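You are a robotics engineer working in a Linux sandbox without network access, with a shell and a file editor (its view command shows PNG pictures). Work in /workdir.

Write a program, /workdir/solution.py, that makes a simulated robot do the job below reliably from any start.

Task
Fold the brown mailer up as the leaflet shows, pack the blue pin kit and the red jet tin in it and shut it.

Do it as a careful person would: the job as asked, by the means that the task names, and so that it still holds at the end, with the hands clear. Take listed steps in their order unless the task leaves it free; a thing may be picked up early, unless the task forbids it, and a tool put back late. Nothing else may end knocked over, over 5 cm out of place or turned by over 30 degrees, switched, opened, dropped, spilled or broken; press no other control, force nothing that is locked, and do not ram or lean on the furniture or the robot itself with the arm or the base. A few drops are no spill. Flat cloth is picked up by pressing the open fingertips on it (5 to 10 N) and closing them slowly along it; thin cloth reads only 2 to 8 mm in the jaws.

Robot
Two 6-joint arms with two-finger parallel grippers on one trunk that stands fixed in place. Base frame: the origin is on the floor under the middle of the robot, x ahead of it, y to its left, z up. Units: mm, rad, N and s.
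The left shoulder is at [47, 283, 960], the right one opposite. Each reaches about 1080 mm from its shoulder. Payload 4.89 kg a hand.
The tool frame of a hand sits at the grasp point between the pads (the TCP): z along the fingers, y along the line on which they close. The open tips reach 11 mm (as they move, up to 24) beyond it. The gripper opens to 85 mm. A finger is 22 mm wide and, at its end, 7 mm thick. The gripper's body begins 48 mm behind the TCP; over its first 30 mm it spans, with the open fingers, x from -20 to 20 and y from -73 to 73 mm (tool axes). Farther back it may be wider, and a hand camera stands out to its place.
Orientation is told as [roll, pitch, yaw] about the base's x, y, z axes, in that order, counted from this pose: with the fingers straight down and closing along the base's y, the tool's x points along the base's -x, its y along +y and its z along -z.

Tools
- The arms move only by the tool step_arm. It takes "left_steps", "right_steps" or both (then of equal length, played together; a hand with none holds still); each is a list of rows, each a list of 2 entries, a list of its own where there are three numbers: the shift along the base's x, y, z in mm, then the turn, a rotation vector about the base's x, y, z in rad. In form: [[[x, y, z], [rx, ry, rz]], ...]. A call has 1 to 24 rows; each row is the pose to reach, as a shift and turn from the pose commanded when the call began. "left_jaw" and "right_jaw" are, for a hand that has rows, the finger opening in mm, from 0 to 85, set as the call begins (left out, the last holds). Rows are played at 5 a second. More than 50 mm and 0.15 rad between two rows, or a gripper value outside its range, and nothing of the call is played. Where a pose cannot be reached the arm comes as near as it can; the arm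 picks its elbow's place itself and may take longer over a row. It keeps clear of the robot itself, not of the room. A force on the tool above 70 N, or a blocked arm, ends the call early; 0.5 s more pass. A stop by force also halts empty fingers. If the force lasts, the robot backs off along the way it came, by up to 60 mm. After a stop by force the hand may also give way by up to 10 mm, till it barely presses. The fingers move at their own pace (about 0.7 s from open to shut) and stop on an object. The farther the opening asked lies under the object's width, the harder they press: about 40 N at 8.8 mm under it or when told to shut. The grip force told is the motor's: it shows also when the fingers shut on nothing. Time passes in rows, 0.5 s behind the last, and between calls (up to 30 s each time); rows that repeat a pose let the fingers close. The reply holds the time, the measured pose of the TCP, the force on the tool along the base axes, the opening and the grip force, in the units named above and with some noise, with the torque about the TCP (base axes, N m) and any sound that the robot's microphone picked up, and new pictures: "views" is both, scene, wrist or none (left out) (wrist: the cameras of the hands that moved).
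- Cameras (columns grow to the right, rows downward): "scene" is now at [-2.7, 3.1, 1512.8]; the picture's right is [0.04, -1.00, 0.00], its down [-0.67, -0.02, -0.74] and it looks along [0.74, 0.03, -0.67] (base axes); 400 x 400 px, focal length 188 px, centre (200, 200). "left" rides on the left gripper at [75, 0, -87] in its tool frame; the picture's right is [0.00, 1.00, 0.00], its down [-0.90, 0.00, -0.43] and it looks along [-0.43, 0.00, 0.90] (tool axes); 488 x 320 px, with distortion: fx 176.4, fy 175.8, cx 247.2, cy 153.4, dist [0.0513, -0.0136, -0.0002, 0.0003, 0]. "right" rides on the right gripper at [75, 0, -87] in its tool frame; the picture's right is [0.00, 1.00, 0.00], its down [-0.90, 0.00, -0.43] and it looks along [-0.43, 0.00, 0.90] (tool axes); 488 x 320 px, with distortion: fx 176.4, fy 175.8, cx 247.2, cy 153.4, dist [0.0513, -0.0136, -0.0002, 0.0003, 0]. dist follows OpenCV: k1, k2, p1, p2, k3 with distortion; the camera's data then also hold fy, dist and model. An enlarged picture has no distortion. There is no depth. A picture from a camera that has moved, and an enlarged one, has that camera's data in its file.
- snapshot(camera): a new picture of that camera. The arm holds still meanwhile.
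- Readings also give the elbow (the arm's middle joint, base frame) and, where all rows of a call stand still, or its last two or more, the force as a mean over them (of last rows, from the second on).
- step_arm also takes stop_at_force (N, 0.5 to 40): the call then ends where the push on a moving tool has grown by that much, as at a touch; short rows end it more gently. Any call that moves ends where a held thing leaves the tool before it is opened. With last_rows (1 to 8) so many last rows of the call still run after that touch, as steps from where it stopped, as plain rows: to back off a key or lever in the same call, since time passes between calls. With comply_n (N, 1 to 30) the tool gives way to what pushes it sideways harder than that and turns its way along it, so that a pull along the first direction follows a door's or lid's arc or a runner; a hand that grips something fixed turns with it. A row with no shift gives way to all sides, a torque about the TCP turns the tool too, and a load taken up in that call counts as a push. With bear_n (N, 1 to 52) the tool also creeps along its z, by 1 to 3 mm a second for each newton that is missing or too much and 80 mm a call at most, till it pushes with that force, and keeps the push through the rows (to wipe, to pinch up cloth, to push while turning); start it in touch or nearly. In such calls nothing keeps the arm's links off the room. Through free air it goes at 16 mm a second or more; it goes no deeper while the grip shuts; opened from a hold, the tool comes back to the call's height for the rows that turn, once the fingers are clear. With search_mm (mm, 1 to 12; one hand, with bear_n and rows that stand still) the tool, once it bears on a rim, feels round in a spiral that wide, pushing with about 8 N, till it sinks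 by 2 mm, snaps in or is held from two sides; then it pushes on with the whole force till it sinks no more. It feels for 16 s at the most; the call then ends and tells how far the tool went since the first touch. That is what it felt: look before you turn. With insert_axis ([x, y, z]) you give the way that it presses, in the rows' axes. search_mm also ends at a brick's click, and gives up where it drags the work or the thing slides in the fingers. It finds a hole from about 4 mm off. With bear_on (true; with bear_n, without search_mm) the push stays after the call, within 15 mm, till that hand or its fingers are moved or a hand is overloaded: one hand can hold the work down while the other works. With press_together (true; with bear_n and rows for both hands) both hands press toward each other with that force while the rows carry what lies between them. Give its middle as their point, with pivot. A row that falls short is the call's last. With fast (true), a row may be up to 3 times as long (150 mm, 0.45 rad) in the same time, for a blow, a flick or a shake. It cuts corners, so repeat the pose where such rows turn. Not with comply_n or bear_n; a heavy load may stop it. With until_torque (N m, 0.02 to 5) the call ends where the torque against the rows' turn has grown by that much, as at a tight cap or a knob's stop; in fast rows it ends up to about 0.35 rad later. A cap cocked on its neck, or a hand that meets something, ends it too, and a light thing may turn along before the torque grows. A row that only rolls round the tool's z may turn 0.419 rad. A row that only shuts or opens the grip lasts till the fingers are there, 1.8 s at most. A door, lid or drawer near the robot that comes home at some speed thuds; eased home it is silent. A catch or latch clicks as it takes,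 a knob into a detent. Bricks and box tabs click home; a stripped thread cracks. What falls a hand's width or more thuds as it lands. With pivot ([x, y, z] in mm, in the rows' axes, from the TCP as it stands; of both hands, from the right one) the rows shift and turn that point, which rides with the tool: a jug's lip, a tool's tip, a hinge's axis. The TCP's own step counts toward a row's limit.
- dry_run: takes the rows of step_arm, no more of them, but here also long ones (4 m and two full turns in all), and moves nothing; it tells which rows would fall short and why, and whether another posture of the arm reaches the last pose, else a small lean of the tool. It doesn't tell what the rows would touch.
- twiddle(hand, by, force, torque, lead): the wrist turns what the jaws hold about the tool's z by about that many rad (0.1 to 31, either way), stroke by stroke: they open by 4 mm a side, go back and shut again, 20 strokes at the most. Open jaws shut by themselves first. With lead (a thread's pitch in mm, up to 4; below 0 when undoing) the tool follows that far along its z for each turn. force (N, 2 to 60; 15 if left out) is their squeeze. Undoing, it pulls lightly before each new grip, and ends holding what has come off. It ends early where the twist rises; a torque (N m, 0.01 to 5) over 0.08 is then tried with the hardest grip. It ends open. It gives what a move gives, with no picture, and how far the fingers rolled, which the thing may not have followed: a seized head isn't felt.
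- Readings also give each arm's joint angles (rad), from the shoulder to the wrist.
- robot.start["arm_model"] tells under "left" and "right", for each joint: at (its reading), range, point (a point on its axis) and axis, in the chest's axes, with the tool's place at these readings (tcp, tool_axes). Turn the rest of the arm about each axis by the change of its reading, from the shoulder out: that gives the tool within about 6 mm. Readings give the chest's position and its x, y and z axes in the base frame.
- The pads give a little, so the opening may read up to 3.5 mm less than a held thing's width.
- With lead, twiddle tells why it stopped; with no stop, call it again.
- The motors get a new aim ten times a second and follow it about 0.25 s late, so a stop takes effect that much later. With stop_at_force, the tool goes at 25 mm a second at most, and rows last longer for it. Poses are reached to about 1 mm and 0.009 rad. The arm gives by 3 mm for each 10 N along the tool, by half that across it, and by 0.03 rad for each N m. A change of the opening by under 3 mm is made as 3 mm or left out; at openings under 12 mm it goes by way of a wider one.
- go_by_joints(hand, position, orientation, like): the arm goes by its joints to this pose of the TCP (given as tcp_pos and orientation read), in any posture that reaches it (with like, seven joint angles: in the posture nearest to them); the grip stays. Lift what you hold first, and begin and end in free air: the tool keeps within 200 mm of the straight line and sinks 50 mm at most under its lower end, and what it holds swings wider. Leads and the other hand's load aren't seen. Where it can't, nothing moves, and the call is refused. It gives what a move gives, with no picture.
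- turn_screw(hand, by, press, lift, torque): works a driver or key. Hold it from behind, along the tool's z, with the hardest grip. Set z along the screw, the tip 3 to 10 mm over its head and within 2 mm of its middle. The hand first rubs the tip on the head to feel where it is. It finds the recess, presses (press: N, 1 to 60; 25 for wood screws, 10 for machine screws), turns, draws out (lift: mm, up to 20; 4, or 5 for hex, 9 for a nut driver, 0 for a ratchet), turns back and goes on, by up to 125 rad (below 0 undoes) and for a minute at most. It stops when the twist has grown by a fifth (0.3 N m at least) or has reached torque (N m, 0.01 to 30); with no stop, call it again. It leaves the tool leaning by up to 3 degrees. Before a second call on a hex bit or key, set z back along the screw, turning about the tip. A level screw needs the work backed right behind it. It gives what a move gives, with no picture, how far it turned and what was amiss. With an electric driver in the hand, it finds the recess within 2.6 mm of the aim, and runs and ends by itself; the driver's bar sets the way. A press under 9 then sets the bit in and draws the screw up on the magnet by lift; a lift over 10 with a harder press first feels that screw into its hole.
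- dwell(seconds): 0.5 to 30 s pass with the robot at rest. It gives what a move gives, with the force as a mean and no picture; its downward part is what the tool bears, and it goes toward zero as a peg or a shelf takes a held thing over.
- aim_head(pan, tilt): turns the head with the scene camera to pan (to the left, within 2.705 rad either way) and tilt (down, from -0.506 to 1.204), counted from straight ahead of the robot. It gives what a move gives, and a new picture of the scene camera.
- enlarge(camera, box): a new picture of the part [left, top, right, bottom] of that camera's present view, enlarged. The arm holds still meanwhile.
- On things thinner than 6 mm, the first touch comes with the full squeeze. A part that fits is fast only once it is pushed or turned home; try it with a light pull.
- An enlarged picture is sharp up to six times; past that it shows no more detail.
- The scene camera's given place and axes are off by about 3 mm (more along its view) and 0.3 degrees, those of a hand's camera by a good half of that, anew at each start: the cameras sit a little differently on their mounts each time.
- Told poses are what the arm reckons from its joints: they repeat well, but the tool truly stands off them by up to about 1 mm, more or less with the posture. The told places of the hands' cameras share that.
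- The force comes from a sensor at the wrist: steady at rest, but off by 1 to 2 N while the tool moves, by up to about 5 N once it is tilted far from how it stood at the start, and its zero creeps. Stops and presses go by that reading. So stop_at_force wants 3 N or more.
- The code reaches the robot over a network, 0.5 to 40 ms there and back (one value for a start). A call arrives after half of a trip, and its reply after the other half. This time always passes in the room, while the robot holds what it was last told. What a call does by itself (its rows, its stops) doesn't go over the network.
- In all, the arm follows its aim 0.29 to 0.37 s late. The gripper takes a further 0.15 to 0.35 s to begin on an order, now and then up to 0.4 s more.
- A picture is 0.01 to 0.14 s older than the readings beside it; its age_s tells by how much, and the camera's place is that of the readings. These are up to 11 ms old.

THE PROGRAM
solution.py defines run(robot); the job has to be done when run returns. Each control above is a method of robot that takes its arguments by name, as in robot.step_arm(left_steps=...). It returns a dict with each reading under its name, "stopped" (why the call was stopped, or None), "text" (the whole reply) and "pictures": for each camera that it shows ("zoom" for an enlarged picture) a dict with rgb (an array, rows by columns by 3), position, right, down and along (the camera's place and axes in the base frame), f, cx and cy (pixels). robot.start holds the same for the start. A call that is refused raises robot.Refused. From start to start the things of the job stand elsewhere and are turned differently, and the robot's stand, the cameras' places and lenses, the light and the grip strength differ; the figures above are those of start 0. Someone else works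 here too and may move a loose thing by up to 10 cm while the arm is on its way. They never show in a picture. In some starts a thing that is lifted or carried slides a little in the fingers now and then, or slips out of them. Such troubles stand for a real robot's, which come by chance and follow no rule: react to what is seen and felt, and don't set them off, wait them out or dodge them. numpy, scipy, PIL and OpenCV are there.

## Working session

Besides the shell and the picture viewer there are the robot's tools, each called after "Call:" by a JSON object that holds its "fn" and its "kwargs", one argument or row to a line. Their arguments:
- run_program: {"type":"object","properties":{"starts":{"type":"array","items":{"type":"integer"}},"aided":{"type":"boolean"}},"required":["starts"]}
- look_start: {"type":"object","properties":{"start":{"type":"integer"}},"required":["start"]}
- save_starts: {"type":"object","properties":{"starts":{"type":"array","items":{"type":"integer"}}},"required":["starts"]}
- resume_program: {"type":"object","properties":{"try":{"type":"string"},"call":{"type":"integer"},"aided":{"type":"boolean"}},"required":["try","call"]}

Start 0 reads:
t: 0.0
left_tcp_pos: [620.1, 233.0, 1028.7]
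left_orientation: [0.0, 0.0, 0.0]
left_wrist_force: [0.0, 0.0, 0.0]
left_wrist_torque: [0.0, 0.0, 0.0]
left_width: 85.3
left_grip_force: 0.1
left_joint angles: [0.093, 0.23, 0.0, 1.607, 1.836, 1.571, 0.093]
left_elbow: [156.0, 404.0, 1374.0]
right_tcp_pos: [607.5, -168.9, 1019.7]
right_orientation: [0.0, 0.002, -0.002]
right_wrist_force: [0.0, 0.0, 0.0]
right_wrist_torque: [0.0, 0.0, 0.0]
right_width: 85.3
right_grip_force: 0.0
right_joint angles: [0.206, 0.264, 0.0, 1.588, 1.85, 1.569, 0.206]
right_elbow: [167.2, -391.0, 1370.0]
chest position: [-0.1, 0.1, 960.1]
chest axes: [[1.0, -0.0004, 0.0], [0.0004, 1.0, 0.0], [0.0, 0.0, 1.0]]
head pan, tilt: [0.037, 0.74]
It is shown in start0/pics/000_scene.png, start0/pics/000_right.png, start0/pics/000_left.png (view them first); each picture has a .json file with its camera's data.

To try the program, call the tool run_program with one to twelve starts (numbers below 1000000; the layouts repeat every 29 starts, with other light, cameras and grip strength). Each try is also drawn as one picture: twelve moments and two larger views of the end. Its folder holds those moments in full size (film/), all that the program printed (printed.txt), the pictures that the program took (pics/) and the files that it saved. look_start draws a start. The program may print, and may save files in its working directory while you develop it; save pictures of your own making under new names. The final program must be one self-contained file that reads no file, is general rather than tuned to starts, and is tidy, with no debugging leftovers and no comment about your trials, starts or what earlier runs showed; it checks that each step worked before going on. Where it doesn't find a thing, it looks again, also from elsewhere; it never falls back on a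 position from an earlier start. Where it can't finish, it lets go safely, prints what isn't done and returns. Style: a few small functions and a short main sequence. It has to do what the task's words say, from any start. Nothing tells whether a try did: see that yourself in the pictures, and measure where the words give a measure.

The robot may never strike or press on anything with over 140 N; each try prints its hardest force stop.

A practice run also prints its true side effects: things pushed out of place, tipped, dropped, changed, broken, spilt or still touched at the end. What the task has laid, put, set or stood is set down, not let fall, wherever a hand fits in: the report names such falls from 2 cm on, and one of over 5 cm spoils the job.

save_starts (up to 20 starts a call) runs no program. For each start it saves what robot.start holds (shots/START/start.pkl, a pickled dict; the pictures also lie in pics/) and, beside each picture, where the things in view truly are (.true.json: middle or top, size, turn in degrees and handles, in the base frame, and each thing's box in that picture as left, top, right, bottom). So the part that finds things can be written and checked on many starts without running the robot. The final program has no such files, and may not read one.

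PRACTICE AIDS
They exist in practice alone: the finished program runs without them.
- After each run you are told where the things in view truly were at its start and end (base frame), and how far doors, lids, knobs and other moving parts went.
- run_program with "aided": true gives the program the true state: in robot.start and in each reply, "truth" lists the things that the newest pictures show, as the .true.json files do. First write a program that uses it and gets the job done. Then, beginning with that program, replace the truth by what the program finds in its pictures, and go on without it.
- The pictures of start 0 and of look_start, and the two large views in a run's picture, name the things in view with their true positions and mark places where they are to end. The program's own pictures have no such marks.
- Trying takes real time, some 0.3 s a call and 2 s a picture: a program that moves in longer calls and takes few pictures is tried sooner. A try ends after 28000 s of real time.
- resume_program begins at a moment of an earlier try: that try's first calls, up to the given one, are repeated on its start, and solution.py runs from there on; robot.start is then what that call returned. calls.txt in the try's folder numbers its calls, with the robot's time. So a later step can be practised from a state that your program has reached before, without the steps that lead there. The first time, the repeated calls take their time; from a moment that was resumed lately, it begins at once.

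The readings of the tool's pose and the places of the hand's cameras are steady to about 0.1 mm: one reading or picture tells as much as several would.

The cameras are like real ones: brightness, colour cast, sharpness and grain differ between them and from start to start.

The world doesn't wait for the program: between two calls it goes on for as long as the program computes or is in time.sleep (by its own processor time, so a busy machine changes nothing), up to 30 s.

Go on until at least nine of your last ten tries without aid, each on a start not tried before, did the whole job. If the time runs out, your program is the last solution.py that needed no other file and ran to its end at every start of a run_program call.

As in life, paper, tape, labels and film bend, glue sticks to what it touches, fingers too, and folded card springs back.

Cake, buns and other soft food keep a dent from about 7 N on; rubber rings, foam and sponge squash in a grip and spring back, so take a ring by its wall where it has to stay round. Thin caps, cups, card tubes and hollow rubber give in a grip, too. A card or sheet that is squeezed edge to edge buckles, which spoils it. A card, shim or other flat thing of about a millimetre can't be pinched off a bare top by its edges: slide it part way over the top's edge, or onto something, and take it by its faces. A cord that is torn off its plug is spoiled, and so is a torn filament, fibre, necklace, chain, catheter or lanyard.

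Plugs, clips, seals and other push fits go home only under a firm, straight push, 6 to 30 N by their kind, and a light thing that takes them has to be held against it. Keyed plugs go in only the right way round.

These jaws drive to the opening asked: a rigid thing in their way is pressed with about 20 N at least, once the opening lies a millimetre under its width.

```bash
cd /workdir; ls -laR . | head -50; cat start0/pics/*.json; nproc; free -g; python3 -V
```

```text
.:
total 16
drwxr-xr-x  4 agent agent 4096 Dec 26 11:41 .
drwxr-xr-x 22 root  root  4096 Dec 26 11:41 ..
drwxr-xr-x  2 agent agent 4096 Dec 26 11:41 pics
drwxr-xr-x  3 agent agent 4096 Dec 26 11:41 start0

./pics:
total 8
drwxr-xr-x 2 agent agent 4096 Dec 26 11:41 .
drwxr-xr-x 4 agent agent 4096 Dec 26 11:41 ..

./start0:
total 12
drwxr-xr-x 3 agent agent 4096 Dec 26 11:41 .
drwxr-xr-x 4 agent agent 4096 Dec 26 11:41 ..
drwxr-xr-x 2 agent agent 4096 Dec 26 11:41 pics

./start0/pics:
total 724
drwxr-xr-x 2 agent agent   4096 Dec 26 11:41 .
drwxr-xr-x 3 agent agent   4096 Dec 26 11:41 ..
-rw-r--r-- 1 agent agent    272 Jan  1  1970 000_left.json
-rw-r--r-- 1 agent agent 214188 Jan  1  1970 000_left.png
-rw-r--r-- 1 agent agent    274 Jan  1  1970 000_right.json
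-rw-r--r-- 1 agent agent 224910 Jan  1  1970 000_right.png
-rw-r--r-- 1 agent agent    193 Jan  1  1970 000_scene.json
-rw-r--r-- 1 agent agent 276106 Jan  1  1970 000_scene.png
{"position": [544.7, 233.4, 1116.4], "right": [0.0022, 1.0, -0.0001], "down": [0.902, -0.0019, 0.4318], "along": [0.4318, -0.0011, -0.902], "f": 176.4, "cx": 247.2, "cy": 153.4, "fy": 175.8, "dist": [0.0513, -0.0136, -0.0002, 0.0003, 0], "model": "radial", "age_s": 0.083}{"position": [533.2, -168.7, 1106.9], "right": [0.0029, 1.0, 0.0006], "down": [0.9022, -0.0029, 0.4315], "along": [0.4315, -0.0007, -0.9022], "f": 176.4, "cx": 247.2, "cy": 153.4, "fy": 175.8, "dist": [0.0513, -0.0136, -0.0002, 0.0003, 0], "model": "radial", "age_s": 0.102}{"position": [-2.7, 3.1, 1512.8], "right": [0.0361, -0.9993, 0.0], "down": [-0.6742, -0.0244, -0.7382], "along": [0.7377, 0.0267, -0.6746], "f": 187.5, "cx": 200.0, "cy": 200.0, "age_s": 0.077}2
               total        used        free      shared  buff/cache   available
Mem:               3           0           3           0           0           3
Swap:              0           0           0
Python 3.13.15
```

View /workdir/start0/pics/000_scene.png

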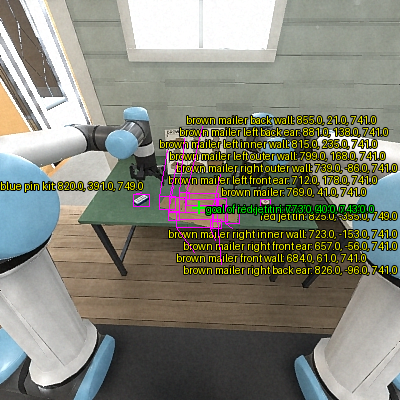

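View /workdir/start0/pics/000_right.png

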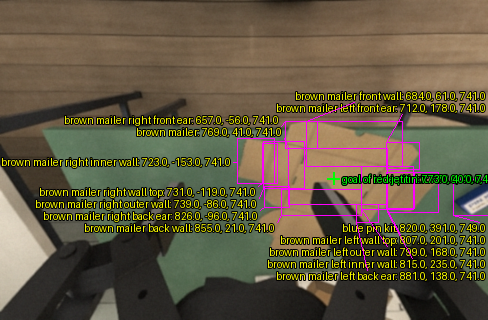

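View /workdir/start0/pics/000_left.png

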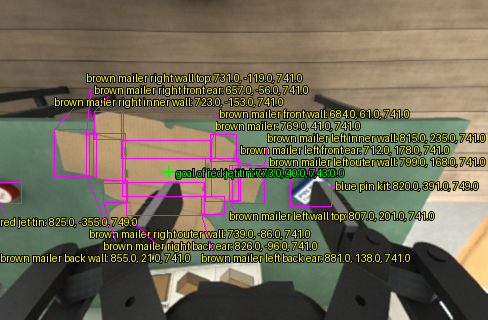

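Call:
{"fn": "save_starts", "kwargs": {
  "starts": [0,1,2,3,4,5,6,7,8,9,10,11,12,13,14,15,16,17,18,19]
}}

```text
shots/0: start.pkl, pics/000_scene.true.json, pics/000_right.true.json, pics/000_left.true.json
shots/1: start.pkl, pics/000_scene.true.json, pics/000_right.true.json, pics/000_left.true.json
shots/2: start.pkl, pics/000_scene.true.json, pics/000_right.true.json, pics/000_left.true.json
shots/3: start.pkl, pics/000_scene.true.json, pics/000_right.true.json, pics/000_left.true.json
shots/4: start.pkl, pics/000_scene.true.json, pics/000_right.true.json, pics/000_left.true.json
shots/5: start.pkl, pics/000_scene.true.json, pics/000_right.true.json, pics/000_left.true.json
shots/6: start.pkl, pics/000_scene.true.json, pics/000_right.true.json, pics/000_left.true.json
shots/7: start.pkl, pics/000_scene.true.json, pics/000_right.true.json, pics/000_left.true.json
shots/8: start.pkl, pics/000_scene.true.json, pics/000_right.true.json, pics/000_left.true.json
shots/9: start.pkl, pics/000_scene.true.json, pics/000_right.true.json, pics/000_left.true.json
shots/10: start.pkl, pics/000_scene.true.json, pics/000_right.true.json, pics/000_left.true.json
shots/11: start.pkl, pics/000_scene.true.json, pics/000_right.true.json, pics/000_left.true.json
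shots/12: start.pkl, pics/000_scene.true.json, pics/000_right.true.json, pics/000_left.true.json
shots/13: start.pkl, pics/000_scene.true.json, pics/000_right.true.json, pics/000_left.true.json
shots/14: start.pkl, pics/000_scene.true.json, pics/000_right.true.json, pics/000_left.true.json
shots/15: start.pkl, pics/000_scene.true.json, pics/000_right.true.json, pics/000_left.true.json
shots/16: start.pkl, pics/000_scene.true.json, pics/000_right.true.json, pics/000_left.true.json
shots/17: start.pkl, pics/000_scene.true.json, pics/000_right.true.json, pics/000_left.true.json
shots/18: start.pkl, pics/000_scene.true.json, pics/000_right.true.json, pics/000_left.true.json
shots/19: start.pkl, pics/000_scene.true.json, pics/000_right.true.json, pics/000_left.true.json
```

Call:
{"fn": "look_start", "kwargs": {
  "start": 1
}}

```text
t: 0.0
left_tcp_pos: [569.3, 398.7, 995.0]
left_orientation: [0.0, 0.002, 0.0]
left_wrist_force: [0.0, 0.0, 0.0]
left_wrist_torque: [0.0, 0.0, 0.0]
left_width: 85.1
left_grip_force: 0.0
left_joint angles: [-0.225, 0.068, 0.0, 1.887, 1.953, 1.571, -0.223]
left_elbow: [89.9, 419.9, 1384.2]
right_tcp_pos: [554.5, -81.3, 1065.0]
right_orientation: [0.0, 0.0, -0.002]
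right_wrist_force: [0.0, 0.0, 0.0]
right_wrist_torque: [0.0, 0.0, 0.0]
right_width: 85.1
right_grip_force: 0.0
right_joint angles: [0.375, 0.232, 0.0, 1.51, 1.742, 1.571, 0.375]
right_elbow: [147.9, -377.9, 1374.1]
chest position: [0.1, -0.0, 960.0]
chest axes: [[1.0, -0.0004, 0.0], [0.0004, 1.0, 0.0], [0.0, 0.0, 1.0]]
head pan, tilt: [0.319, 0.698]
pictures: runs/002_start1/pics/000_scene.png, runs/002_start1/pics/000_right.png, runs/002_start1/pics/000_left.png
```

```bash
cd /workdir; ls shots/0 shots/0/pics; cat shots/0/pics/000_scene.true.json; echo; python3 -c "
import pickle
s=pickle.load(open('shots/0/start.pkl','rb'))
for k,v in s.items():
    if k=='pictures':
        for c,p in v.items(): print(c,{a:(b if a!='rgb' else b.shape) for a,b in p.items()})
    else: print(k,v)
"
```

```text
shots/0:
pics
start.pkl

shots/0/pics:
000_left.json
000_left.png
000_left.true.json
000_right.json
000_right.png
000_right.true.json
000_scene.json
000_scene.png
000_scene.true.json
{"time_s": 0.0, "things": [{"name": "brown mailer", "centre": [769.0, 41.0, 741.0], "size": [196.0, 113.0, 3.0], "yaw": -103.0, "tilt": 0, "foot_top_z": [740.0, 743.0], "box": [179, 199, 217, 219]}, {"name": "blue pin kit", "centre": [820.0, 391.0, 749.0], "size": [85.0, 50.0, 18.0], "yaw": 141.0, "tilt": 0, "foot_top_z": [740.0, 758.0], "box": [133, 194, 149, 206]}, {"name": "brown mailer inside", "top": [773.0, 40.0, 743.0], "size": [152.0, 86.0], "yaw": -103.0}, {"name": "red jet tin", "centre": [825.0, -355.0, 749.0], "size": [52.0, 52.0, 18.0], "yaw": -41.0, "tilt": 0, "foot_top_z": [740.0, 758.0], "box": [260, 199, 270, 207]}, {"name": "brown mailer right inner wall", "centre": [723.0, -153.0, 741.0], "handles": [[718.0, -175.0, 741.0]], "moves": "turns", "axis": [-0.97, 0.23, 0.0], "pivot":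 [730.0, -123.0, 741.0], "now": 0.0, "shut_open": [90.0, 0.0], "box": [225, 207, 239, 223]}, {"name": "brown mailer right front ear", "centre": [657.0, -56.0, 741.0], "handles": [[657.0, -76.0, 741.0]], "moves": "turns", "axis": [-0.97, 0.23, 0.0], "pivot": [661.0, -31.0, 741.0], "now": -0.0, "shut_open": [90.0, 0.0], "box": [210, 219, 221, 228]}, {"name": "brown mailer left front ear", "centre": [712.0, 178.0, 741.0], "handles": [[721.0, 196.0, 741.0]], "moves": "turns", "axis": [0.97, -0.23, 0.0], "pivot": [705.0, 154.0, 741.0], "now": -0.0, "shut_open": [90.0, 0.0], "box": [168, 211, 179, 220]}, {"name": "brown mailer right wall top", "centre": [731.0, -119.0, 741.0], "moves": "turns", "axis": [-0.97, 0.23, 0.0], "pivot": [732.0, -116.0, 741.0], "now": 0.0, "shut_open": [90.0, 0.0]}, {"name": "brown mailer right outer wall", "centre": [739.0, -86.0, 741.0], "moves": "turns", "axis": [-0.97, 0.23, 0.0], "pivot": [747.0, -55.0, 741.0], "now": -0.0, "shut_open": [90.0, 0.0], "box": [213, 205, 227, 221]}, {"name": "brown mailer front wall", "centre": [684.0, 61.0, 741.0], "moves": "turns", "axis": [0.23, 0.97, 0.0], "pivot": [714.0, 54.0, 741.0], "now": 0.0, "shut_open": [90.0, 0.0], "box": [176, 212, 212, 227]}, {"name": "brown mailer left wall top", "centre": [807.0, 201.0, 741.0], "moves": "turns", "axis": [0.97, -0.23, 0.0], "pivot": [806.0, 198.0, 741.0], "now": 0.0, "shut_open": [90.0, 0.0]}, {"name": "brown mailer left outer wall", "centre": [799.0, 168.0, 741.0], "moves": "turns", "axis": [0.97, -0.23, 0.0], "pivot": [792.0, 137.0, 741.0], "now": -0.0, "shut_open": [90.0, 0.0], "box": [169, 197, 185, 212]}, {"name": "brown mailer left inner wall", "centre": [815.0, 235.0, 741.0], "handles": [[820.0, 257.0, 741.0]], "moves": "turns", "axis": [0.97, -0.23, 0.0], "pivot":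 [808.0, 205.0, 741.0], "now": 0.0, "shut_open": [90.0, 0.0], "box": [159, 196, 175, 209]}, {"name": "brown mailer right back ear", "centre": [826.0, -96.0, 741.0], "handles": [[818.0, -114.0, 741.0]], "moves": "turns", "axis": [-0.97, 0.23, 0.0], "pivot": [834.0, -72.0, 741.0], "now": 0.0, "shut_open": [90.0, 0.0], "box": [216, 198, 226, 206]}, {"name": "brown mailer left back ear", "centre": [881.0, 138.0, 741.0], "handles": [[882.0, 158.0, 741.0]], "moves": "turns", "axis": [0.97, -0.23, 0.0], "pivot": [877.0, 113.0, 741.0], "now": 0.0, "shut_open": [90.0, 0.0], "box": [179, 192, 189, 199]}, {"name": "brown mailer back wall", "centre": [855.0, 21.0, 741.0], "moves": "turns", "axis": [-0.23, -0.97, 0.0], "pivot": [824.0, 28.0, 741.0], "now": -0.0, "shut_open": [90.0, 0.0], "box": [186, 193, 218, 205]}]}
stopped None
text t: 0.0
left_tcp_pos: [620.1, 233.0, 1028.7]
left_orientation: [0.0, 0.0, 0.0]
left_wrist_force: [0.0, 0.0, 0.0]
left_wrist_torque: [0.0, 0.0, 0.0]
left_width: 85.3
left_grip_force: 0.1
left_joint angles: [0.093, 0.23, 0.0, 1.607, 1.836, 1.571, 0.093]
left_elbow: [156.0, 404.0, 1374.0]
right_tcp_pos: [607.5, -168.9, 1019.7]
right_orientation: [0.0, 0.002, -0.002]
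right_wrist_force: [0.0, 0.0, 0.0]
right_wrist_torque: [0.0, 0.0, 0.0]
right_width: 85.3
right_grip_force: 0.0
right_joint angles: [0.206, 0.264, 0.0, 1.588, 1.85, 1.569, 0.206]
right_elbow: [167.2, -391.0, 1370.0]
chest position: [-0.1, 0.1, 960.1]
chest axes: [[1.0, -0.0004, 0.0], [0.0004, 1.0, 0.0], [0.0, 0.0, 1.0]]
head pan, tilt: [0.037, 0.74]
t 0.0
left_tcp_pos [620.1, 233.0, 1028.7]
left_orientation [0.0, 0.0, 0.0]
left_wrist_force [0.0, 0.0, 0.0]
left_wrist_torque [0.0, 0.0, 0.0]
left_width 85.3
left_grip_force 0.1
left_joint angles [0.093, 0.23, 0.0, 1.607, 1.836, 1.571, 0.093]
left_elbow [156.0, 404.0, 1374.0]
right_tcp_pos [607.5, -168.9, 1019.7]
right_orientation [0.0, 0.002, -0.002]
right_wrist_force [0.0, 0.0, 0.0]
right_wrist_torque [0.0, 0.0, 0.0]
right_width 85.3
right_grip_force 0.0
right_joint angles [0.206, 0.264, 0.0, 1.588, 1.85, 1.569, 0.206]
right_elbow [167.2, -391.0, 1370.0]
chest position [-0.1, 0.1, 960.1]
chest axes [[1.0, -0.0004, 0.0], [0.0004, 1.0, 0.0], [0.0, 0.0, 1.0]]
head pan, tilt [0.037, 0.74]
scene {'position': array([  -2.7,    3.1, 1512.8]), 'right': array([ 0.0361, -0.9993,  0.    ]), 'down': array([-0.6742, -0.0244, -0.7382]), 'along': array([ 0.7377,  0.0267, -0.6746]), 'f': 187.5, 'cx': 200.0, 'cy': 200.0, 'age_s': 0.077, 'rgb': (400, 400, 3)}
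right {'position': array([ 533.2, -168.7, 1106.9]), 'right': array([2.9e-03, 1.0e+00, 6.0e-04]), 'down': array([ 0.9022, -0.0029,  0.4315]), 'along': array([ 4.315e-01, -7.000e-04, -9.022e-01]), 'f': 176.4, 'cx': 247.2, 'cy': 153.4, 'fy': 175.8, 'dist': array([ 0.0513, -0.0136, -0.0002,  0.0003,  0.    ]), 'model': 'radial', 'age_s': 0.102, 'rgb': (320, 488, 3)}
left {'position': array([ 544.7,  233.4, 1116.4]), 'right': array([ 2.2e-03,  1.0e+00, -1.0e-04]), 'down': array([ 0.902 , -0.0019,  0.4318]), 'along': array([ 0.4318, -0.0011, -0.902 ]), 'f': 176.4, 'cx': 247.2, 'cy': 153.4, 'fy': 175.8, 'dist': array([ 0.0513, -0.0136, -0.0002,  0.0003,  0.    ]), 'model': 'radial', 'age_s': 0.083, 'rgb': (320, 488, 3)}
arm_model {'left': {'at': [0.09285, 0.22969, 0.0, 1.60692, 1.83644, 1.5708, 0.0925], 'range': [[-2.96706, 2.96706], [-1.65806, 1.95477], [0.0, 0.0], [0.03491, 2.86234], [-1.15192, 4.76475], [-2.96706, 2.96706], [-3.05433, 3.05433]], 'point': [[60.0, 420.0, 0.0], [47.2, 282.6, 0.0], [47.2, 282.6, 0.0], [155.7, 404.1, 413.8], [532.3, 369.0, 310.8], [520.5, 242.5, 310.8], [620.1, 233.3, 210.8]], 'axis': [[0.0, 0.0, -1.0], [0.0927, 0.9957, 0.0], [0.0, 0.0, 0.0], [0.0927, 0.9957, 0.0], [-0.0927, -0.9957, 0.0], [0.9957, -0.0927, -0.0003], [0.0003, 0.0, 1.0]], 'slides': [False, False, False, False, False, False, False], 'tcp': [620.0, 233.3, 68.8], 'tool_axes': [[-1.0, 0.0003, 0.0003], [0.0003, 1.0, 0.0], [-0.0003, 0.0, -1.0]]}, 'right': {'at': [0.2056, 0.26389, 0.0, 1.58755, 1.85075, 1.56975, 0.20647], 'range': [[-2.96706, 2.96706], [-1.65806, 1.95477], [0.0, 0.0], [0.03491, 2.86234], [-1.15192, 4.76475], [-2.96706, 2.96706], [-3.05433, 3.05433]], 'point': [[60.0, -420.0, 0.0], [31.8, -284.9, 0.0], [31.8, -284.9, 0.0], [167.1, -390.5, 410.3], [535.8, -313.6, 301.8], [509.9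, -189.3, 301.8], [607.7, -168.8, 201.7]], 'axis': [[0.0, 0.0, 1.0], [-0.2041, 0.9789, 0.0], [0.0, 0.0, 0.0], [-0.2041, 0.9789, 0.0], [0.2041, -0.9789, 0.0], [-0.9789, -0.2041, 0.0007], [-0.0009, 0.0008, -1.0]], 'slides': [False, False, False, False, False, False, False], 'tcp': [607.6, -168.7, 59.6], 'tool_axes': [[-1.0, 0.0009, 0.0009], [0.0009, 1.0, 0.0008], [-0.0009, 0.0008, -1.0]]}}
```

View /workdir/shots/0/pics/000_scene.png

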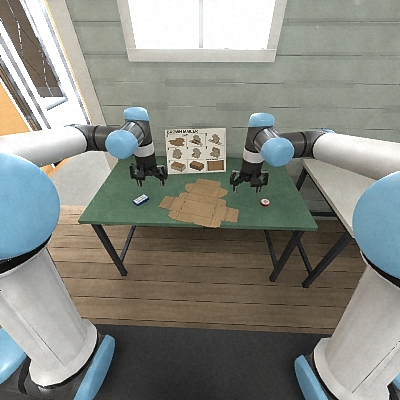

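```bash
cd /workdir; cat > solution.py <<'EOF'
import numpy as np
from PIL import Image
def run(robot):
    def sv(r,n):
        for k,p in r['pictures'].items():
            print(n,k,{a:(b if a!='rgb' else b.shape) for a,b in p.items()})
    sv(robot.enlarge(camera='scene', box=[160,118,232,180]),'leaf')
    sv(robot.enlarge(camera='scene', box=[150,160,250,240]),'blank')
    sv(robot.enlarge(camera='scene', box=[165,125,200,160]),'leaf2')
    print(robot.start['truth'])
    r=robot.go_by_joints(hand='right', position=[800,-60,1000], orientation=[0,-0.9,0])
    print(r['text'])
    r=robot.snapshot(camera='right'); sv(r,'r')
    sv(robot.enlarge(camera='right', box=[144,40,344,240]),'r2')
EOF
python3 - <<'EOF'
import json
for s in range(20):
    d={}
    for c in ['scene','left','right']:
        for t in json.load(open(f'/workdir/shots/{s}/pics/000_{c}.true.json'))['things']:
            d[t['name']]=t
    print(s,[(k,v.get('centre',v.get('top')),v['size'],v['yaw']) for k,v in d.items() if 'size' in v])
print(d.keys())
EOF
```

```text
0 [('brown mailer', [769.0, 41.0, 741.0], [196.0, 113.0, 3.0], -103.0), ('blue pin kit', [820.0, 391.0, 749.0], [85.0, 50.0, 18.0], 141.0), ('brown mailer inside', [773.0, 40.0, 743.0], [152.0, 86.0], -103.0), ('red jet tin', [825.0, -355.0, 749.0], [52.0, 52.0, 18.0], -41.0)]
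1 [('brown mailer', [690.0, 134.0, 741.0], [196.0, 113.0, 3.0], -68.0), ('blue pin kit', [723.0, 493.0, 749.0], [85.0, 50.0, 18.0], 49.0), ('brown mailer inside', [694.0, 136.0, 743.0], [152.0, 86.0], -68.0), ('red jet tin', [665.0, -147.0, 749.0], [52.0, 52.0, 18.0], -102.0)]
2 [('brown mailer', [708.0, 0.0, 741.0], [196.0, 113.0, 3.0], -85.0), ('blue pin kit', [789.0, 340.0, 749.0], [85.0, 50.0, 18.0], -41.0), ('brown mailer inside', [712.0, 0.0, 743.0], [152.0, 86.0], -85.0), ('red jet tin', [772.0, -315.0, 749.0], [52.0, 52.0, 18.0], 118.0)]
3 [('brown mailer', [780.0, 62.0, 741.0], [196.0, 113.0, 3.0], -68.0), ('blue pin kit', [821.0, 338.0, 749.0], [85.0, 50.0, 18.0], -55.0), ('brown mailer inside', [783.0, 63.0, 743.0], [152.0, 86.0], -68.0), ('red jet tin', [669.0, -334.0, 749.0], [52.0, 52.0, 18.0], 74.0)]
4 [('brown mailer', [754.0, 87.0, 741.0], [196.0, 113.0, 3.0], -132.0), ('blue pin kit', [723.0, 360.0, 749.0], [85.0, 50.0, 18.0], -162.0), ('brown mailer inside', [757.0, 84.0, 743.0], [152.0, 86.0], -132.0), ('red jet tin', [829.0, -353.0, 749.0], [52.0, 52.0, 18.0], 71.0)]
5 [('brown mailer', [754.0, -89.0, 741.0], [196.0, 113.0, 3.0], -57.0), ('blue pin kit', [817.0, 248.0, 749.0], [85.0, 50.0, 18.0], -106.0), ('brown mailer inside', [758.0, -87.0, 743.0], [152.0, 86.0], -57.0), ('red jet tin', [623.0, -346.0, 749.0], [52.0, 52.0, 18.0], -134.0)]
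6 [('brown mailer', [736.0, 34.0, 741.0], [196.0, 113.0, 3.0], -128.0), ('blue pin kit', [858.0, 373.0, 749.0], [85.0, 50.0, 18.0], -168.0), ('brown mailer inside', [739.0, 32.0, 743.0], [152.0, 86.0], -128.0), ('red jet tin', [700.0, -278.0, 749.0], [52.0, 52.0, 18.0], 102.0)]
7 [('brown mailer', [732.0, 153.0, 741.0], [196.0, 113.0, 3.0], -69.0), ('blue pin kit', [674.0, 460.0, 749.0], [85.0, 50.0, 18.0], 122.0), ('brown mailer inside', [736.0, 155.0, 743.0], [152.0, 86.0], -69.0), ('red jet tin', [726.0, -265.0, 749.0], [52.0, 52.0, 18.0], -92.0)]
8 [('brown mailer', [676.0, -23.0, 741.0], [196.0, 113.0, 3.0], -68.0), ('blue pin kit', [752.0, 308.0, 749.0], [85.0, 50.0, 18.0], -116.0), ('brown mailer inside', [680.0, -22.0, 743.0], [152.0, 86.0], -68.0), ('red jet tin', [854.0, -295.0, 749.0], [52.0, 52.0, 18.0], 26.0)]
9 [('brown mailer', [786.0, -105.0, 741.0], [196.0, 113.0, 3.0], 35.0), ('blue pin kit', [706.0, 372.0, 749.0], [85.0, 50.0, 18.0], -109.0), ('brown mailer inside', [784.0, -102.0, 743.0], [152.0, 86.0], 35.0), ('red jet tin', [807.0, -410.0, 749.0], [52.0, 52.0, 18.0], -154.0)]
10 [('brown mailer', [688.0, -42.0, 741.0], [196.0, 113.0, 3.0], -65.0), ('blue pin kit', [730.0, 333.0, 749.0], [85.0, 50.0, 18.0], -164.0), ('brown mailer inside', [691.0, -40.0, 743.0], [152.0, 86.0], -65.0), ('red jet tin', [703.0, -350.0, 749.0], [52.0, 52.0, 18.0], -133.0)]
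11 [('brown mailer', [739.0, 25.0, 741.0], [196.0, 113.0, 3.0], -84.0), ('blue pin kit', [758.0, 481.0, 749.0], [85.0, 50.0, 18.0], 148.0), ('brown mailer inside', [743.0, 25.0, 743.0], [152.0, 86.0], -84.0), ('red jet tin', [732.0, -283.0, 749.0], [52.0, 52.0, 18.0], 40.0)]
12 [('brown mailer', [701.0, -48.0, 741.0], [196.0, 113.0, 3.0], -80.0), ('blue pin kit', [718.0, 384.0, 749.0], [85.0, 50.0, 18.0], 70.0), ('brown mailer inside', [705.0, -47.0, 743.0], [152.0, 86.0], -80.0), ('red jet tin', [703.0, -376.0, 749.0], [52.0, 52.0, 18.0], -49.0)]
13 [('brown mailer', [774.0, -65.0, 741.0], [196.0, 113.0, 3.0], -33.0), ('blue pin kit', [731.0, 213.0, 749.0], [85.0, 50.0, 18.0], 99.0), ('brown mailer inside', [776.0, -62.0, 743.0], [152.0, 86.0], -33.0), ('red jet tin', [807.0, -281.0, 749.0], [52.0, 52.0, 18.0], -38.0)]
14 [('brown mailer', [758.0, -50.0, 741.0], [196.0, 113.0, 3.0], 19.0), ('blue pin kit', [865.0, 235.0, 749.0], [85.0, 50.0, 18.0], 177.0), ('brown mailer inside', [756.0, -46.0, 743.0], [152.0, 86.0], 19.0), ('red jet tin', [662.0, -319.0, 749.0], [52.0, 52.0, 18.0], 126.0)]
15 [('brown mailer', [702.0, -99.0, 741.0], [196.0, 113.0, 3.0], -64.0), ('blue pin kit', [639.0, 346.0, 749.0], [85.0, 50.0, 18.0], 146.0), ('brown mailer inside', [706.0, -97.0, 743.0], [152.0, 86.0], -64.0), ('red jet tin', [679.0, -390.0, 749.0], [52.0, 52.0, 18.0], 49.0)]
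16 [('brown mailer', [732.0, 45.0, 741.0], [196.0, 113.0, 3.0], -103.0), ('blue pin kit', [656.0, 288.0, 749.0], [85.0, 50.0, 18.0], 138.0), ('brown mailer inside', [735.0, 45.0, 743.0], [152.0, 86.0], -103.0), ('red jet tin', [848.0, -227.0, 749.0], [52.0, 52.0, 18.0], 153.0)]
17 [('brown mailer', [773.0, -3.0, 741.0], [196.0, 113.0, 3.0], -121.0), ('blue pin kit', [784.0, 329.0, 749.0], [85.0, 50.0, 18.0], 139.0), ('brown mailer inside', [776.0, -5.0, 743.0], [152.0, 86.0], -121.0), ('red jet tin', [771.0, -371.0, 749.0], [52.0, 52.0, 18.0], 54.0)]
18 [('brown mailer', [752.0, 28.0, 741.0], [196.0, 113.0, 3.0], -43.0), ('blue pin kit', [721.0, 276.0, 749.0], [85.0, 50.0, 18.0], 67.0), ('brown mailer inside', [755.0, 31.0, 743.0], [152.0, 86.0], -43.0), ('red jet tin', [843.0, -454.0, 749.0], [52.0, 52.0, 18.0], 73.0)]
19 [('brown mailer', [796.0, 5.0, 741.0], [196.0, 113.0, 3.0], 173.0), ('blue pin kit', [754.0, 302.0, 749.0], [85.0, 50.0, 18.0], 115.0), ('brown mailer inside', [795.0, 1.0, 743.0], [152.0, 86.0], 173.0), ('red jet tin', [881.0, -303.0, 749.0], [52.0, 52.0, 18.0], -121.0)]
dict_keys(['brown mailer', 'blue pin kit', 'brown mailer inside', 'red jet tin', 'brown mailer right front ear', 'brown mailer front wall', 'brown mailer right wall top', 'brown mailer right outer wall', 'brown mailer right inner wall', 'brown mailer right lid wing', 'brown mailer tuck flap', 'brown mailer left front ear', 'brown mailer right back ear', 'brown mailer lid', 'brown mailer back wall', 'brown mailer left outer wall'])
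```

Call:
{"fn": "run_program", "kwargs": {
  "starts": [0],
  "aided": true
}}

```text
start 0: the program ran to its end; ended at 2 s after 6 calls; force stops 0; side effects: none; picture: runs/003_start0/film.png
truly, at the start (base frame, mm): brown mailer middle [769.0, 41.0, 741.0], turned -103.0 degrees; blue pin kit middle [820.0, 391.0, 749.0], turned 141.0 degrees; brown mailer inside top [773.0, 40.0, 743.0], turned -103.0 degrees; red jet tin middle [825.0, -355.0, 749.0], turned -41.0 degrees; brown mailer right inner wall middle [723.0, -153.0, 741.0], turned to 0.0 degrees (shut 90.0, open 0.0); brown mailer right front ear middle [657.0, -56.0, 741.0], turned to -0.0 degrees (shut 90.0, open 0.0); brown mailer left front ear middle [712.0, 178.0, 741.0], turned to -0.0 degrees (shut 90.0, open 0.0); brown mailer right wall top middle [731.0, -119.0, 741.0], turned to 0.0 degrees (shut 90.0, open 0.0); brown mailer right outer wall middle [739.0, -86.0, 741.0], turned to -0.0 degrees (shut 90.0, open 0.0); brown mailer front wall middle [684.0, 61.0, 741.0], turned to 0.0 degrees (shut 90.0, open 0.0); brown mailer left wall top middle [807.0, 201.0, 741.0], turned to 0.0 degrees (shut 90.0, open 0.0); brown mailer left outer wall middle [799.0, 168.0, 741.0], turned to -0.0 degrees (shut 90.0, open 0.0); brown mailer left inner wall middle [815.0, 235.0, 741.0], turned to 0.0 degrees (shut 90.0, open 0.0); brown mailer right back ear middle [826.0, -96.0, 741.0], turned to 0.0 degrees (shut 90.0, open 0.0); brown mailer left back ear middle [881.0, 138.0, 741.0], turned to 0.0 degrees (shut 90.0, open 0.0); brown mailer back wall middle [855.0, 21.0, 741.0], turned to -0.0 degrees (shut 90.0, open 0.0)
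truly, at the end (base frame, mm): brown mailer middle [769.0, 41.0, 741.0], turned -103.0 degrees; blue pin kit middle [820.0, 391.0, 749.0], turned 141.0 degrees; brown mailer inside top [773.0, 40.0, 743.0], turned -103.0 degrees; red jet tin middle [825.0, -355.0, 749.0], turned -41.0 degrees; brown mailer right back ear middle [826.0, -96.0, 741.0], turned to 0.0 degrees (shut 90.0, open 0.0); brown mailer right outer wall middle [739.0, -86.0, 741.0], turned to -0.0 degrees (shut 90.0, open 0.0); brown mailer right wall top middle [731.0, -119.0, 741.0], turned to 0.0 degrees (shut 90.0, open 0.0); brown mailer back wall middle [855.0, 21.0, 741.0], turned to -0.0 degrees (shut 90.0, open 0.0); brown mailer right inner wall middle [723.0, -153.0, 741.0], turned to 0.0 degrees (shut 90.0, open 0.0); brown mailer right lid wing middle [914.0, -106.0, 741.0], turned to 0.0 degrees (shut 90.0, open 0.0); brown mailer right front ear middle [657.0, -56.0, 741.0], turned to -0.0 degrees (shut 90.0, open 0.0); brown mailer lid middle [939.0, 1.0, 741.0], turned to -0.0 degrees (shut 90.0, open 0.0); brown mailer left front ear middle [712.0, 178.0, 741.0], turned to -0.0 degrees (shut 90.0, open 0.0); brown mailer front wall middle [684.0, 61.0, 741.0], turned to 0.0 degrees (shut 90.0, open 0.0); brown mailer left back ear middle [881.0, 138.0, 741.0], turned to 0.0 degrees (shut 90.0, open 0.0); brown mailer tuck flap middle [1019.0, -18.0, 741.0], turned to -0.0 degrees (shut 90.0, open 0.0)
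truly, parts that move: brown mailer right inner wall turns from 90 (shut) to 0 (open) degrees: 0 at the start, 0 to 0 on the way, 0 at the end; brown mailer right front ear turns from 90 (shut) to 0 (open) degrees: -0 at the start, -0 to -0 on the way, -0 at the end; brown mailer left front ear turns from 90 (shut) to 0 (open) degrees: -0 at the start, -0 to -0 on the way, -0 at the end; brown mailer right wall top turns from 90 (shut) to 0 (open) degrees: 0 at the start, 0 to 0 on the way, 0 at the end; brown mailer right outer wall turns from 90 (shut) to 0 (open) degrees: -0 at the start, -0 to -0 on the way, -0 at the end; brown mailer front wall turns from 90 (shut) to 0 (open) degrees: 0 at the start, 0 to 0 on the way, 0 at the end; brown mailer left wall top turns from 90 (shut) to 0 (open) degrees: 0 at the start, 0 to 0 on the way, 0 at the end; brown mailer left outer wall turns from 90 (shut) to 0 (open) degrees: -0 at the start, -0 to -0 on the way, -0 at the end
 'turns', 'axis': [0.97, -0.23, 0.0], 'pivot': [806.0, 198.0, 741.0], 'now': 0.0, 'shut_open': [90.0, 0.0]}, {'name': 'brown mailer left outer wall', 'centre': [799.0, 168.0, 741.0], 'moves': 'turns', 'axis': [0.97, -0.23, 0.0], 'pivot': [792.0, 137.0, 741.0], 'now': -0.0, 'shut_open': [90.0, 0.0]}, {'name': 'brown mailer left inner wall', 'centre': [815.0, 235.0, 741.0], 'handles': [[820.0, 257.0, 741.0]], 'moves': 'turns', 'axis': [0.97, -0.23, 0.0], 'pivot': [808.0, 205.0, 741.0], 'now': 0.0, 'shut_open': [90.0, 0.0]}, {'name': 'brown mailer right back ear', 'centre': [826.0, -96.0, 741.0], 'handles': [[818.0, -114.0, 741.0]], 'moves': 'turns', 'axis': [-0.97, 0.23, 0.0], 'pivot': [834.0, -72.0, 741.0], 'now': 0.0, 'shut_open': [90.0, 0.0]}, {'name': 'brown mailer left back ear', 'centre': [881.0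, 138.0, 741.0], 'handles': [[882.0, 158.0, 741.0]], 'moves': 'turns', 'axis': [0.97, -0.23, 0.0], 'pivot': [877.0, 113.0, 741.0], 'now': 0.0, 'shut_open': [90.0, 0.0]}, {'name': 'brown mailer back wall', 'centre': [855.0, 21.0, 741.0], 'moves': 'turns', 'axis': [-0.23, -0.97, 0.0], 'pivot': [824.0, 28.0, 741.0], 'now': -0.0, 'shut_open': [90.0, 0.0]}]
t: 2.2
left_tcp_pos: [620.1, 233.1, 1028.7]
left_orientation: [0.0, 0.0, 0.0]
left_wrist_force: [0.2, 0.3, 0.2]
left_wrist_torque: [-0.04, 0.03, 0.0]
left_width: 85.3
left_grip_force: 0.1
left_joint angles: [0.093, 0.23, 0.0, 1.607, 1.836, 1.571, 0.093]
left_elbow: [156.0, 404.0, 1374.0]
right_tcp_pos: [800.4, -59.8, 999.6]
right_orientation: [-0.004, -0.895, 0.002]
right_wrist_force: [1.3, -2.4, 2.0]
right_wrist_torque: [0.17, 0.33, 0.31]
right_width: 85.3
right_grip_force: 0.0
right_joint angles: [0.375, 0.651, 0.0, 1.525, 3.037, 1.862, 0.239]
right_elbow: [296.9, -319.0, 1297.9]
chest position: [-0.1, 0.1, 960.1]
chest axes: [[1.0, 0.0001, 0.0], [-0.0001, 1.0, 0.0], [0.0, 0.0, 1.0]]
head pan, tilt: [0.037, 0.74]
r right {'position': array([685.5, -59.4, 995.3]), 'right': array([ 0.0021,  1.    , -0.0022]), 'down': array([0.2256, 0.0016, 0.9742]), 'along': array([ 0.9742, -0.0025, -0.2256]), 'f': 176.4, 'cx': 247.2, 'cy': 153.4, 'fy': 175.8, 'dist': array([ 0.0513, -0.0136, -0.0002,  0.0003,  0.    ]), 'model': 'radial', 'age_s': 0.104, 'rgb': (320, 488, 3)}
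r2 zoom {'position': array([685.5, -59.4, 995.3]), 'right': array([ 0.0021,  1.    , -0.0022]), 'down': array([0.2253, 0.0016, 0.9743]), 'along': array([ 0.9743, -0.0025, -0.2253]), 'f': 286.5, 'cx': 249.0, 'cy': 181.3, 'age_s': 0.081, 'rgb': (321, 488, 3)}
```

```bash
cd /workdir; ls -R runs/003_start0; cat runs/003_start0/printed.txt | head -c 3000; cat runs/003_start0/calls.txt
```

```text
runs/003_start0:
calls.txt
film
film.png
pics
printed.txt
solution.py

runs/003_start0/film:
00_0s.png
01_0s.png
02_0s.png
03_0s.png
04_0s.png
05_0s.png
06_2s.png
07_2s.png
08_2s.png
09_2s.png
10_2s.png
11_2s.png

runs/003_start0/pics:
000_left.json
000_left.png
000_right.json
000_right.png
000_scene.json
000_scene.png
001_zoom.json
001_zoom.png
002_zoom.json
002_zoom.png
003_zoom.json
003_zoom.png
005_right.json
005_right.png
006_zoom.json
006_zoom.png
leaf zoom {'position': array([  -2.7,    3. , 1512.8]), 'right': array([ 0.0363, -0.9993,  0.    ]), 'down': array([-0.6742, -0.0245, -0.7382]), 'along': array([ 0.7377,  0.0268, -0.6746]), 'f': 1041.5, 'cx': 222.2, 'cy': 483.3, 'age_s': 0.097, 'rgb': (400, 400, 3)}
blank zoom {'position': array([  -2.7,    3. , 1512.8]), 'right': array([ 0.0364, -0.9993,  0.    ]), 'down': array([-0.6742, -0.0245, -0.7382]), 'along': array([ 0.7377,  0.0269, -0.6746]), 'f': 749.9, 'cx': 200.0, 'cy': 200.0, 'age_s': 0.074, 'rgb': (400, 400, 3)}
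leaf2 zoom {'position': array([  -2.7,    3. , 1512.8]), 'right': array([ 0.0364, -0.9993,  0.    ]), 'down': array([-0.6742, -0.0246, -0.7382]), 'along': array([ 0.7377,  0.0269, -0.6746]), 'f': 2142.5, 'cx': 400.0, 'cy': 857.1, 'age_s': 0.084, 'rgb': (400, 400, 3)}
[{'name': 'brown mailer', 'centre': [769.0, 41.0, 741.0], 'size': [196.0, 113.0, 3.0], 'yaw': -103.0, 'tilt': 0, 'foot_top_z': [740.0, 743.0]}, {'name': 'blue pin kit', 'centre': [820.0, 391.0, 749.0], 'size': [85.0, 50.0, 18.0], 'yaw': 141.0, 'tilt': 0, 'foot_top_z': [740.0, 758.0]}, {'name': 'brown mailer inside', 'top': [773.0, 40.0, 743.0], 'size': [152.0, 86.0], 'yaw': -103.0}, {'name': 'red jet tin', 'centre': [825.0, -355.0, 749.0], 'size': [52.0, 52.0, 18.0], 'yaw': -41.0, 'tilt': 0, 'foot_top_z': [740.0, 758.0]}, {'name': 'brown mailer right inner wall', 'centre': [723.0, -153.0, 741.0], 'handles': [[718.0, -175.0, 741.0]], 'moves': 'turns', 'axis': [-0.97, 0.23, 0.0], 'pivot': [730.0, -123.0, 741.0], 'now': 0.0, 'shut_open': [90.0, 0.0]}, {'name': 'brown mailer right front ear', 'centre': [657.0, -56.0, 741.0], 'handles': [[657.0, -76.0, 741.0]], 'moves': 'turns', 'axis': [-0.97, 0.23, 0.0], 'pivot': [661.0, -31.0, 741.0], 'now': -0.0, 'shut_open': [90.0, 0.0]}, {'name': 'brown mailer left front ear', 'centre': [712.0, 178.0, 741.0], 'handles': [[721.0, 196.0, 741.0]], 'moves': 'turns', 'axis': [0.97, -0.23, 0.0], 'pivot': [705.0, 154.0, 741.0], 'now': -0.0, 'shut_open': [90.0, 0.0]}, {'name': 'brown mailer right wall top', 'centre': [731.0, -119.0, 741.0], 'moves': 'turns', 'axis': [-0.97, 0.23, 0.0], 'pivot': [732.0, -116.0, 741.0], 'now': 0.0, 'shut_open': [90.0, 0.0]}, {'name': 'brown mailer right outer wall', 'centre': [739.0, -86.0, 741.0], 'moves': 'turns', 'axis': [-0.97, 0.23, 0.0], 'pivot':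 [747.0, -55.0, 741.0], 'now': -0.0, 'shut_open': [90.0, 0.0]}, {'name': 'brown mailer front wall', 'centre': [684.0, 61.0, 741.0], 'moves': 'turns', 'axis': [0.23, 0.97, 0.0], 'pivot': [714.0, 54.0, 741.0], 'now': 0.0, 'shut_open': [90.0, 0.0]}, {'name': 'brown mailer left wall top', 'centre': [807.0, 201.0, 741.0], 'moves': 'turns', 'axis': [0.97, -0.23, 0.0], 'pivot': [806.0, 198.0, 741.0], 'now': 0.0, 'shut_open': [90.0, 0.0]}, {'name': 'brown mailer left outer wall', 'centre': [799.0, 168.0, 741.0], 'moves': 'turns', 'axis': [0.97, -0.23, 0.0], 'pivot': [792.0, 137.0, 741.0], 'now': -0.0, 'shut_open': [90.0, 0.0]}, {'name': 'brown mailer left inner w1 0.0 s enlarge
2 0.0 s enlarge
3 0.0 s enlarge
4 2.2 s go_by_joints
5 2.2 s snapshot
6 2.2 s enlarge
```

View /workdir/runs/003_start0/film.png

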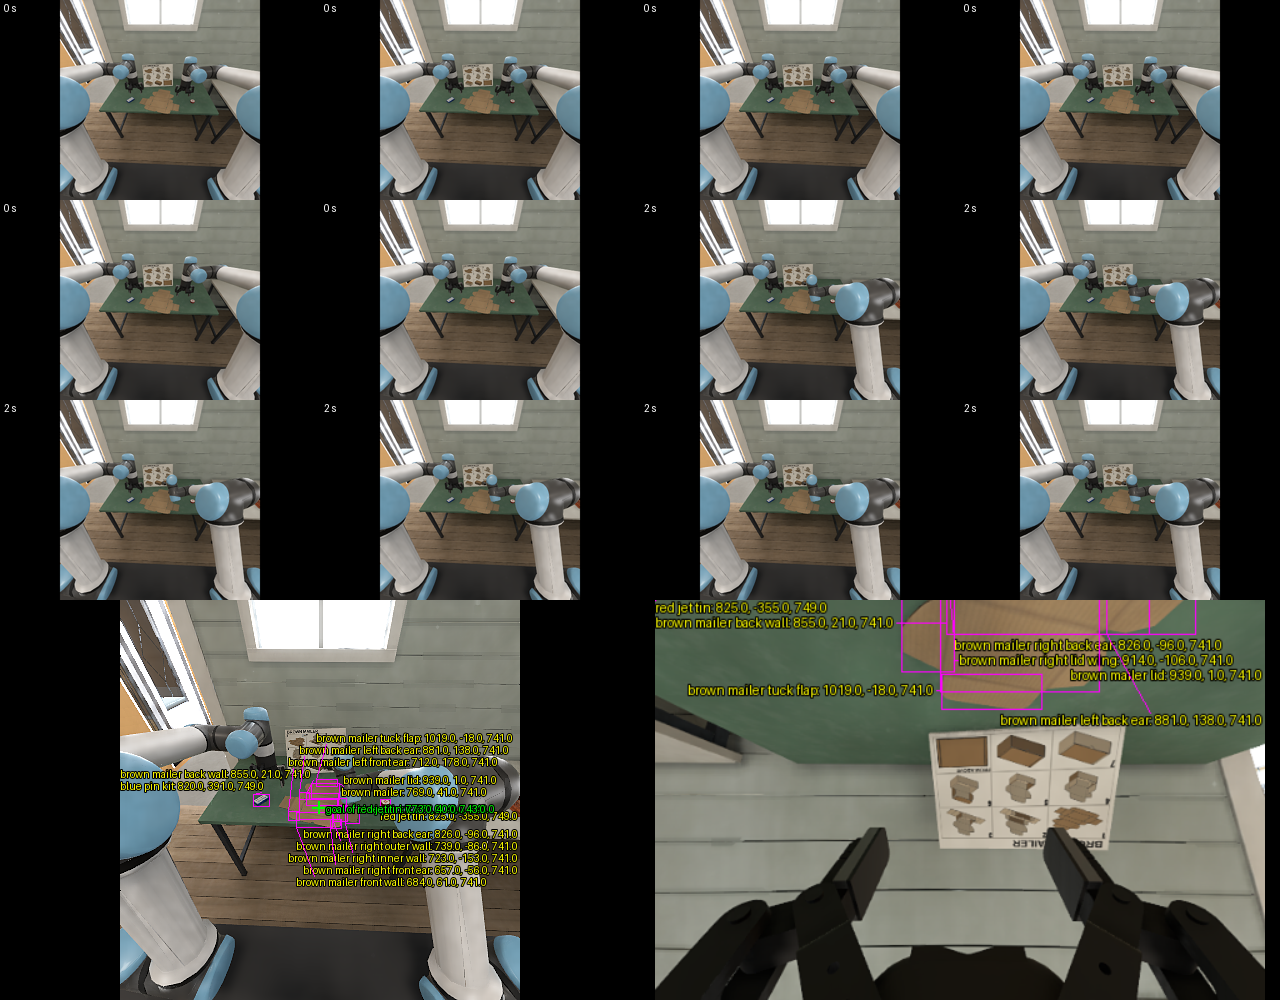

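```bash
cd /workdir; python3 -c "
from PIL import Image
a=Image.open('runs/003_start0/pics/001_zoom.png').resize((1000,1000),Image.LANCZOS)
b=Image.open('runs/003_start0/pics/002_zoom.png').resize((1000,1000),Image.LANCZOS)
c=Image.new('RGB',(2000,1000)); c.paste(a,(0,0)); c.paste(b,(1000,0)); c.save('pics/a.png')
"
```

```text
(no output)
```

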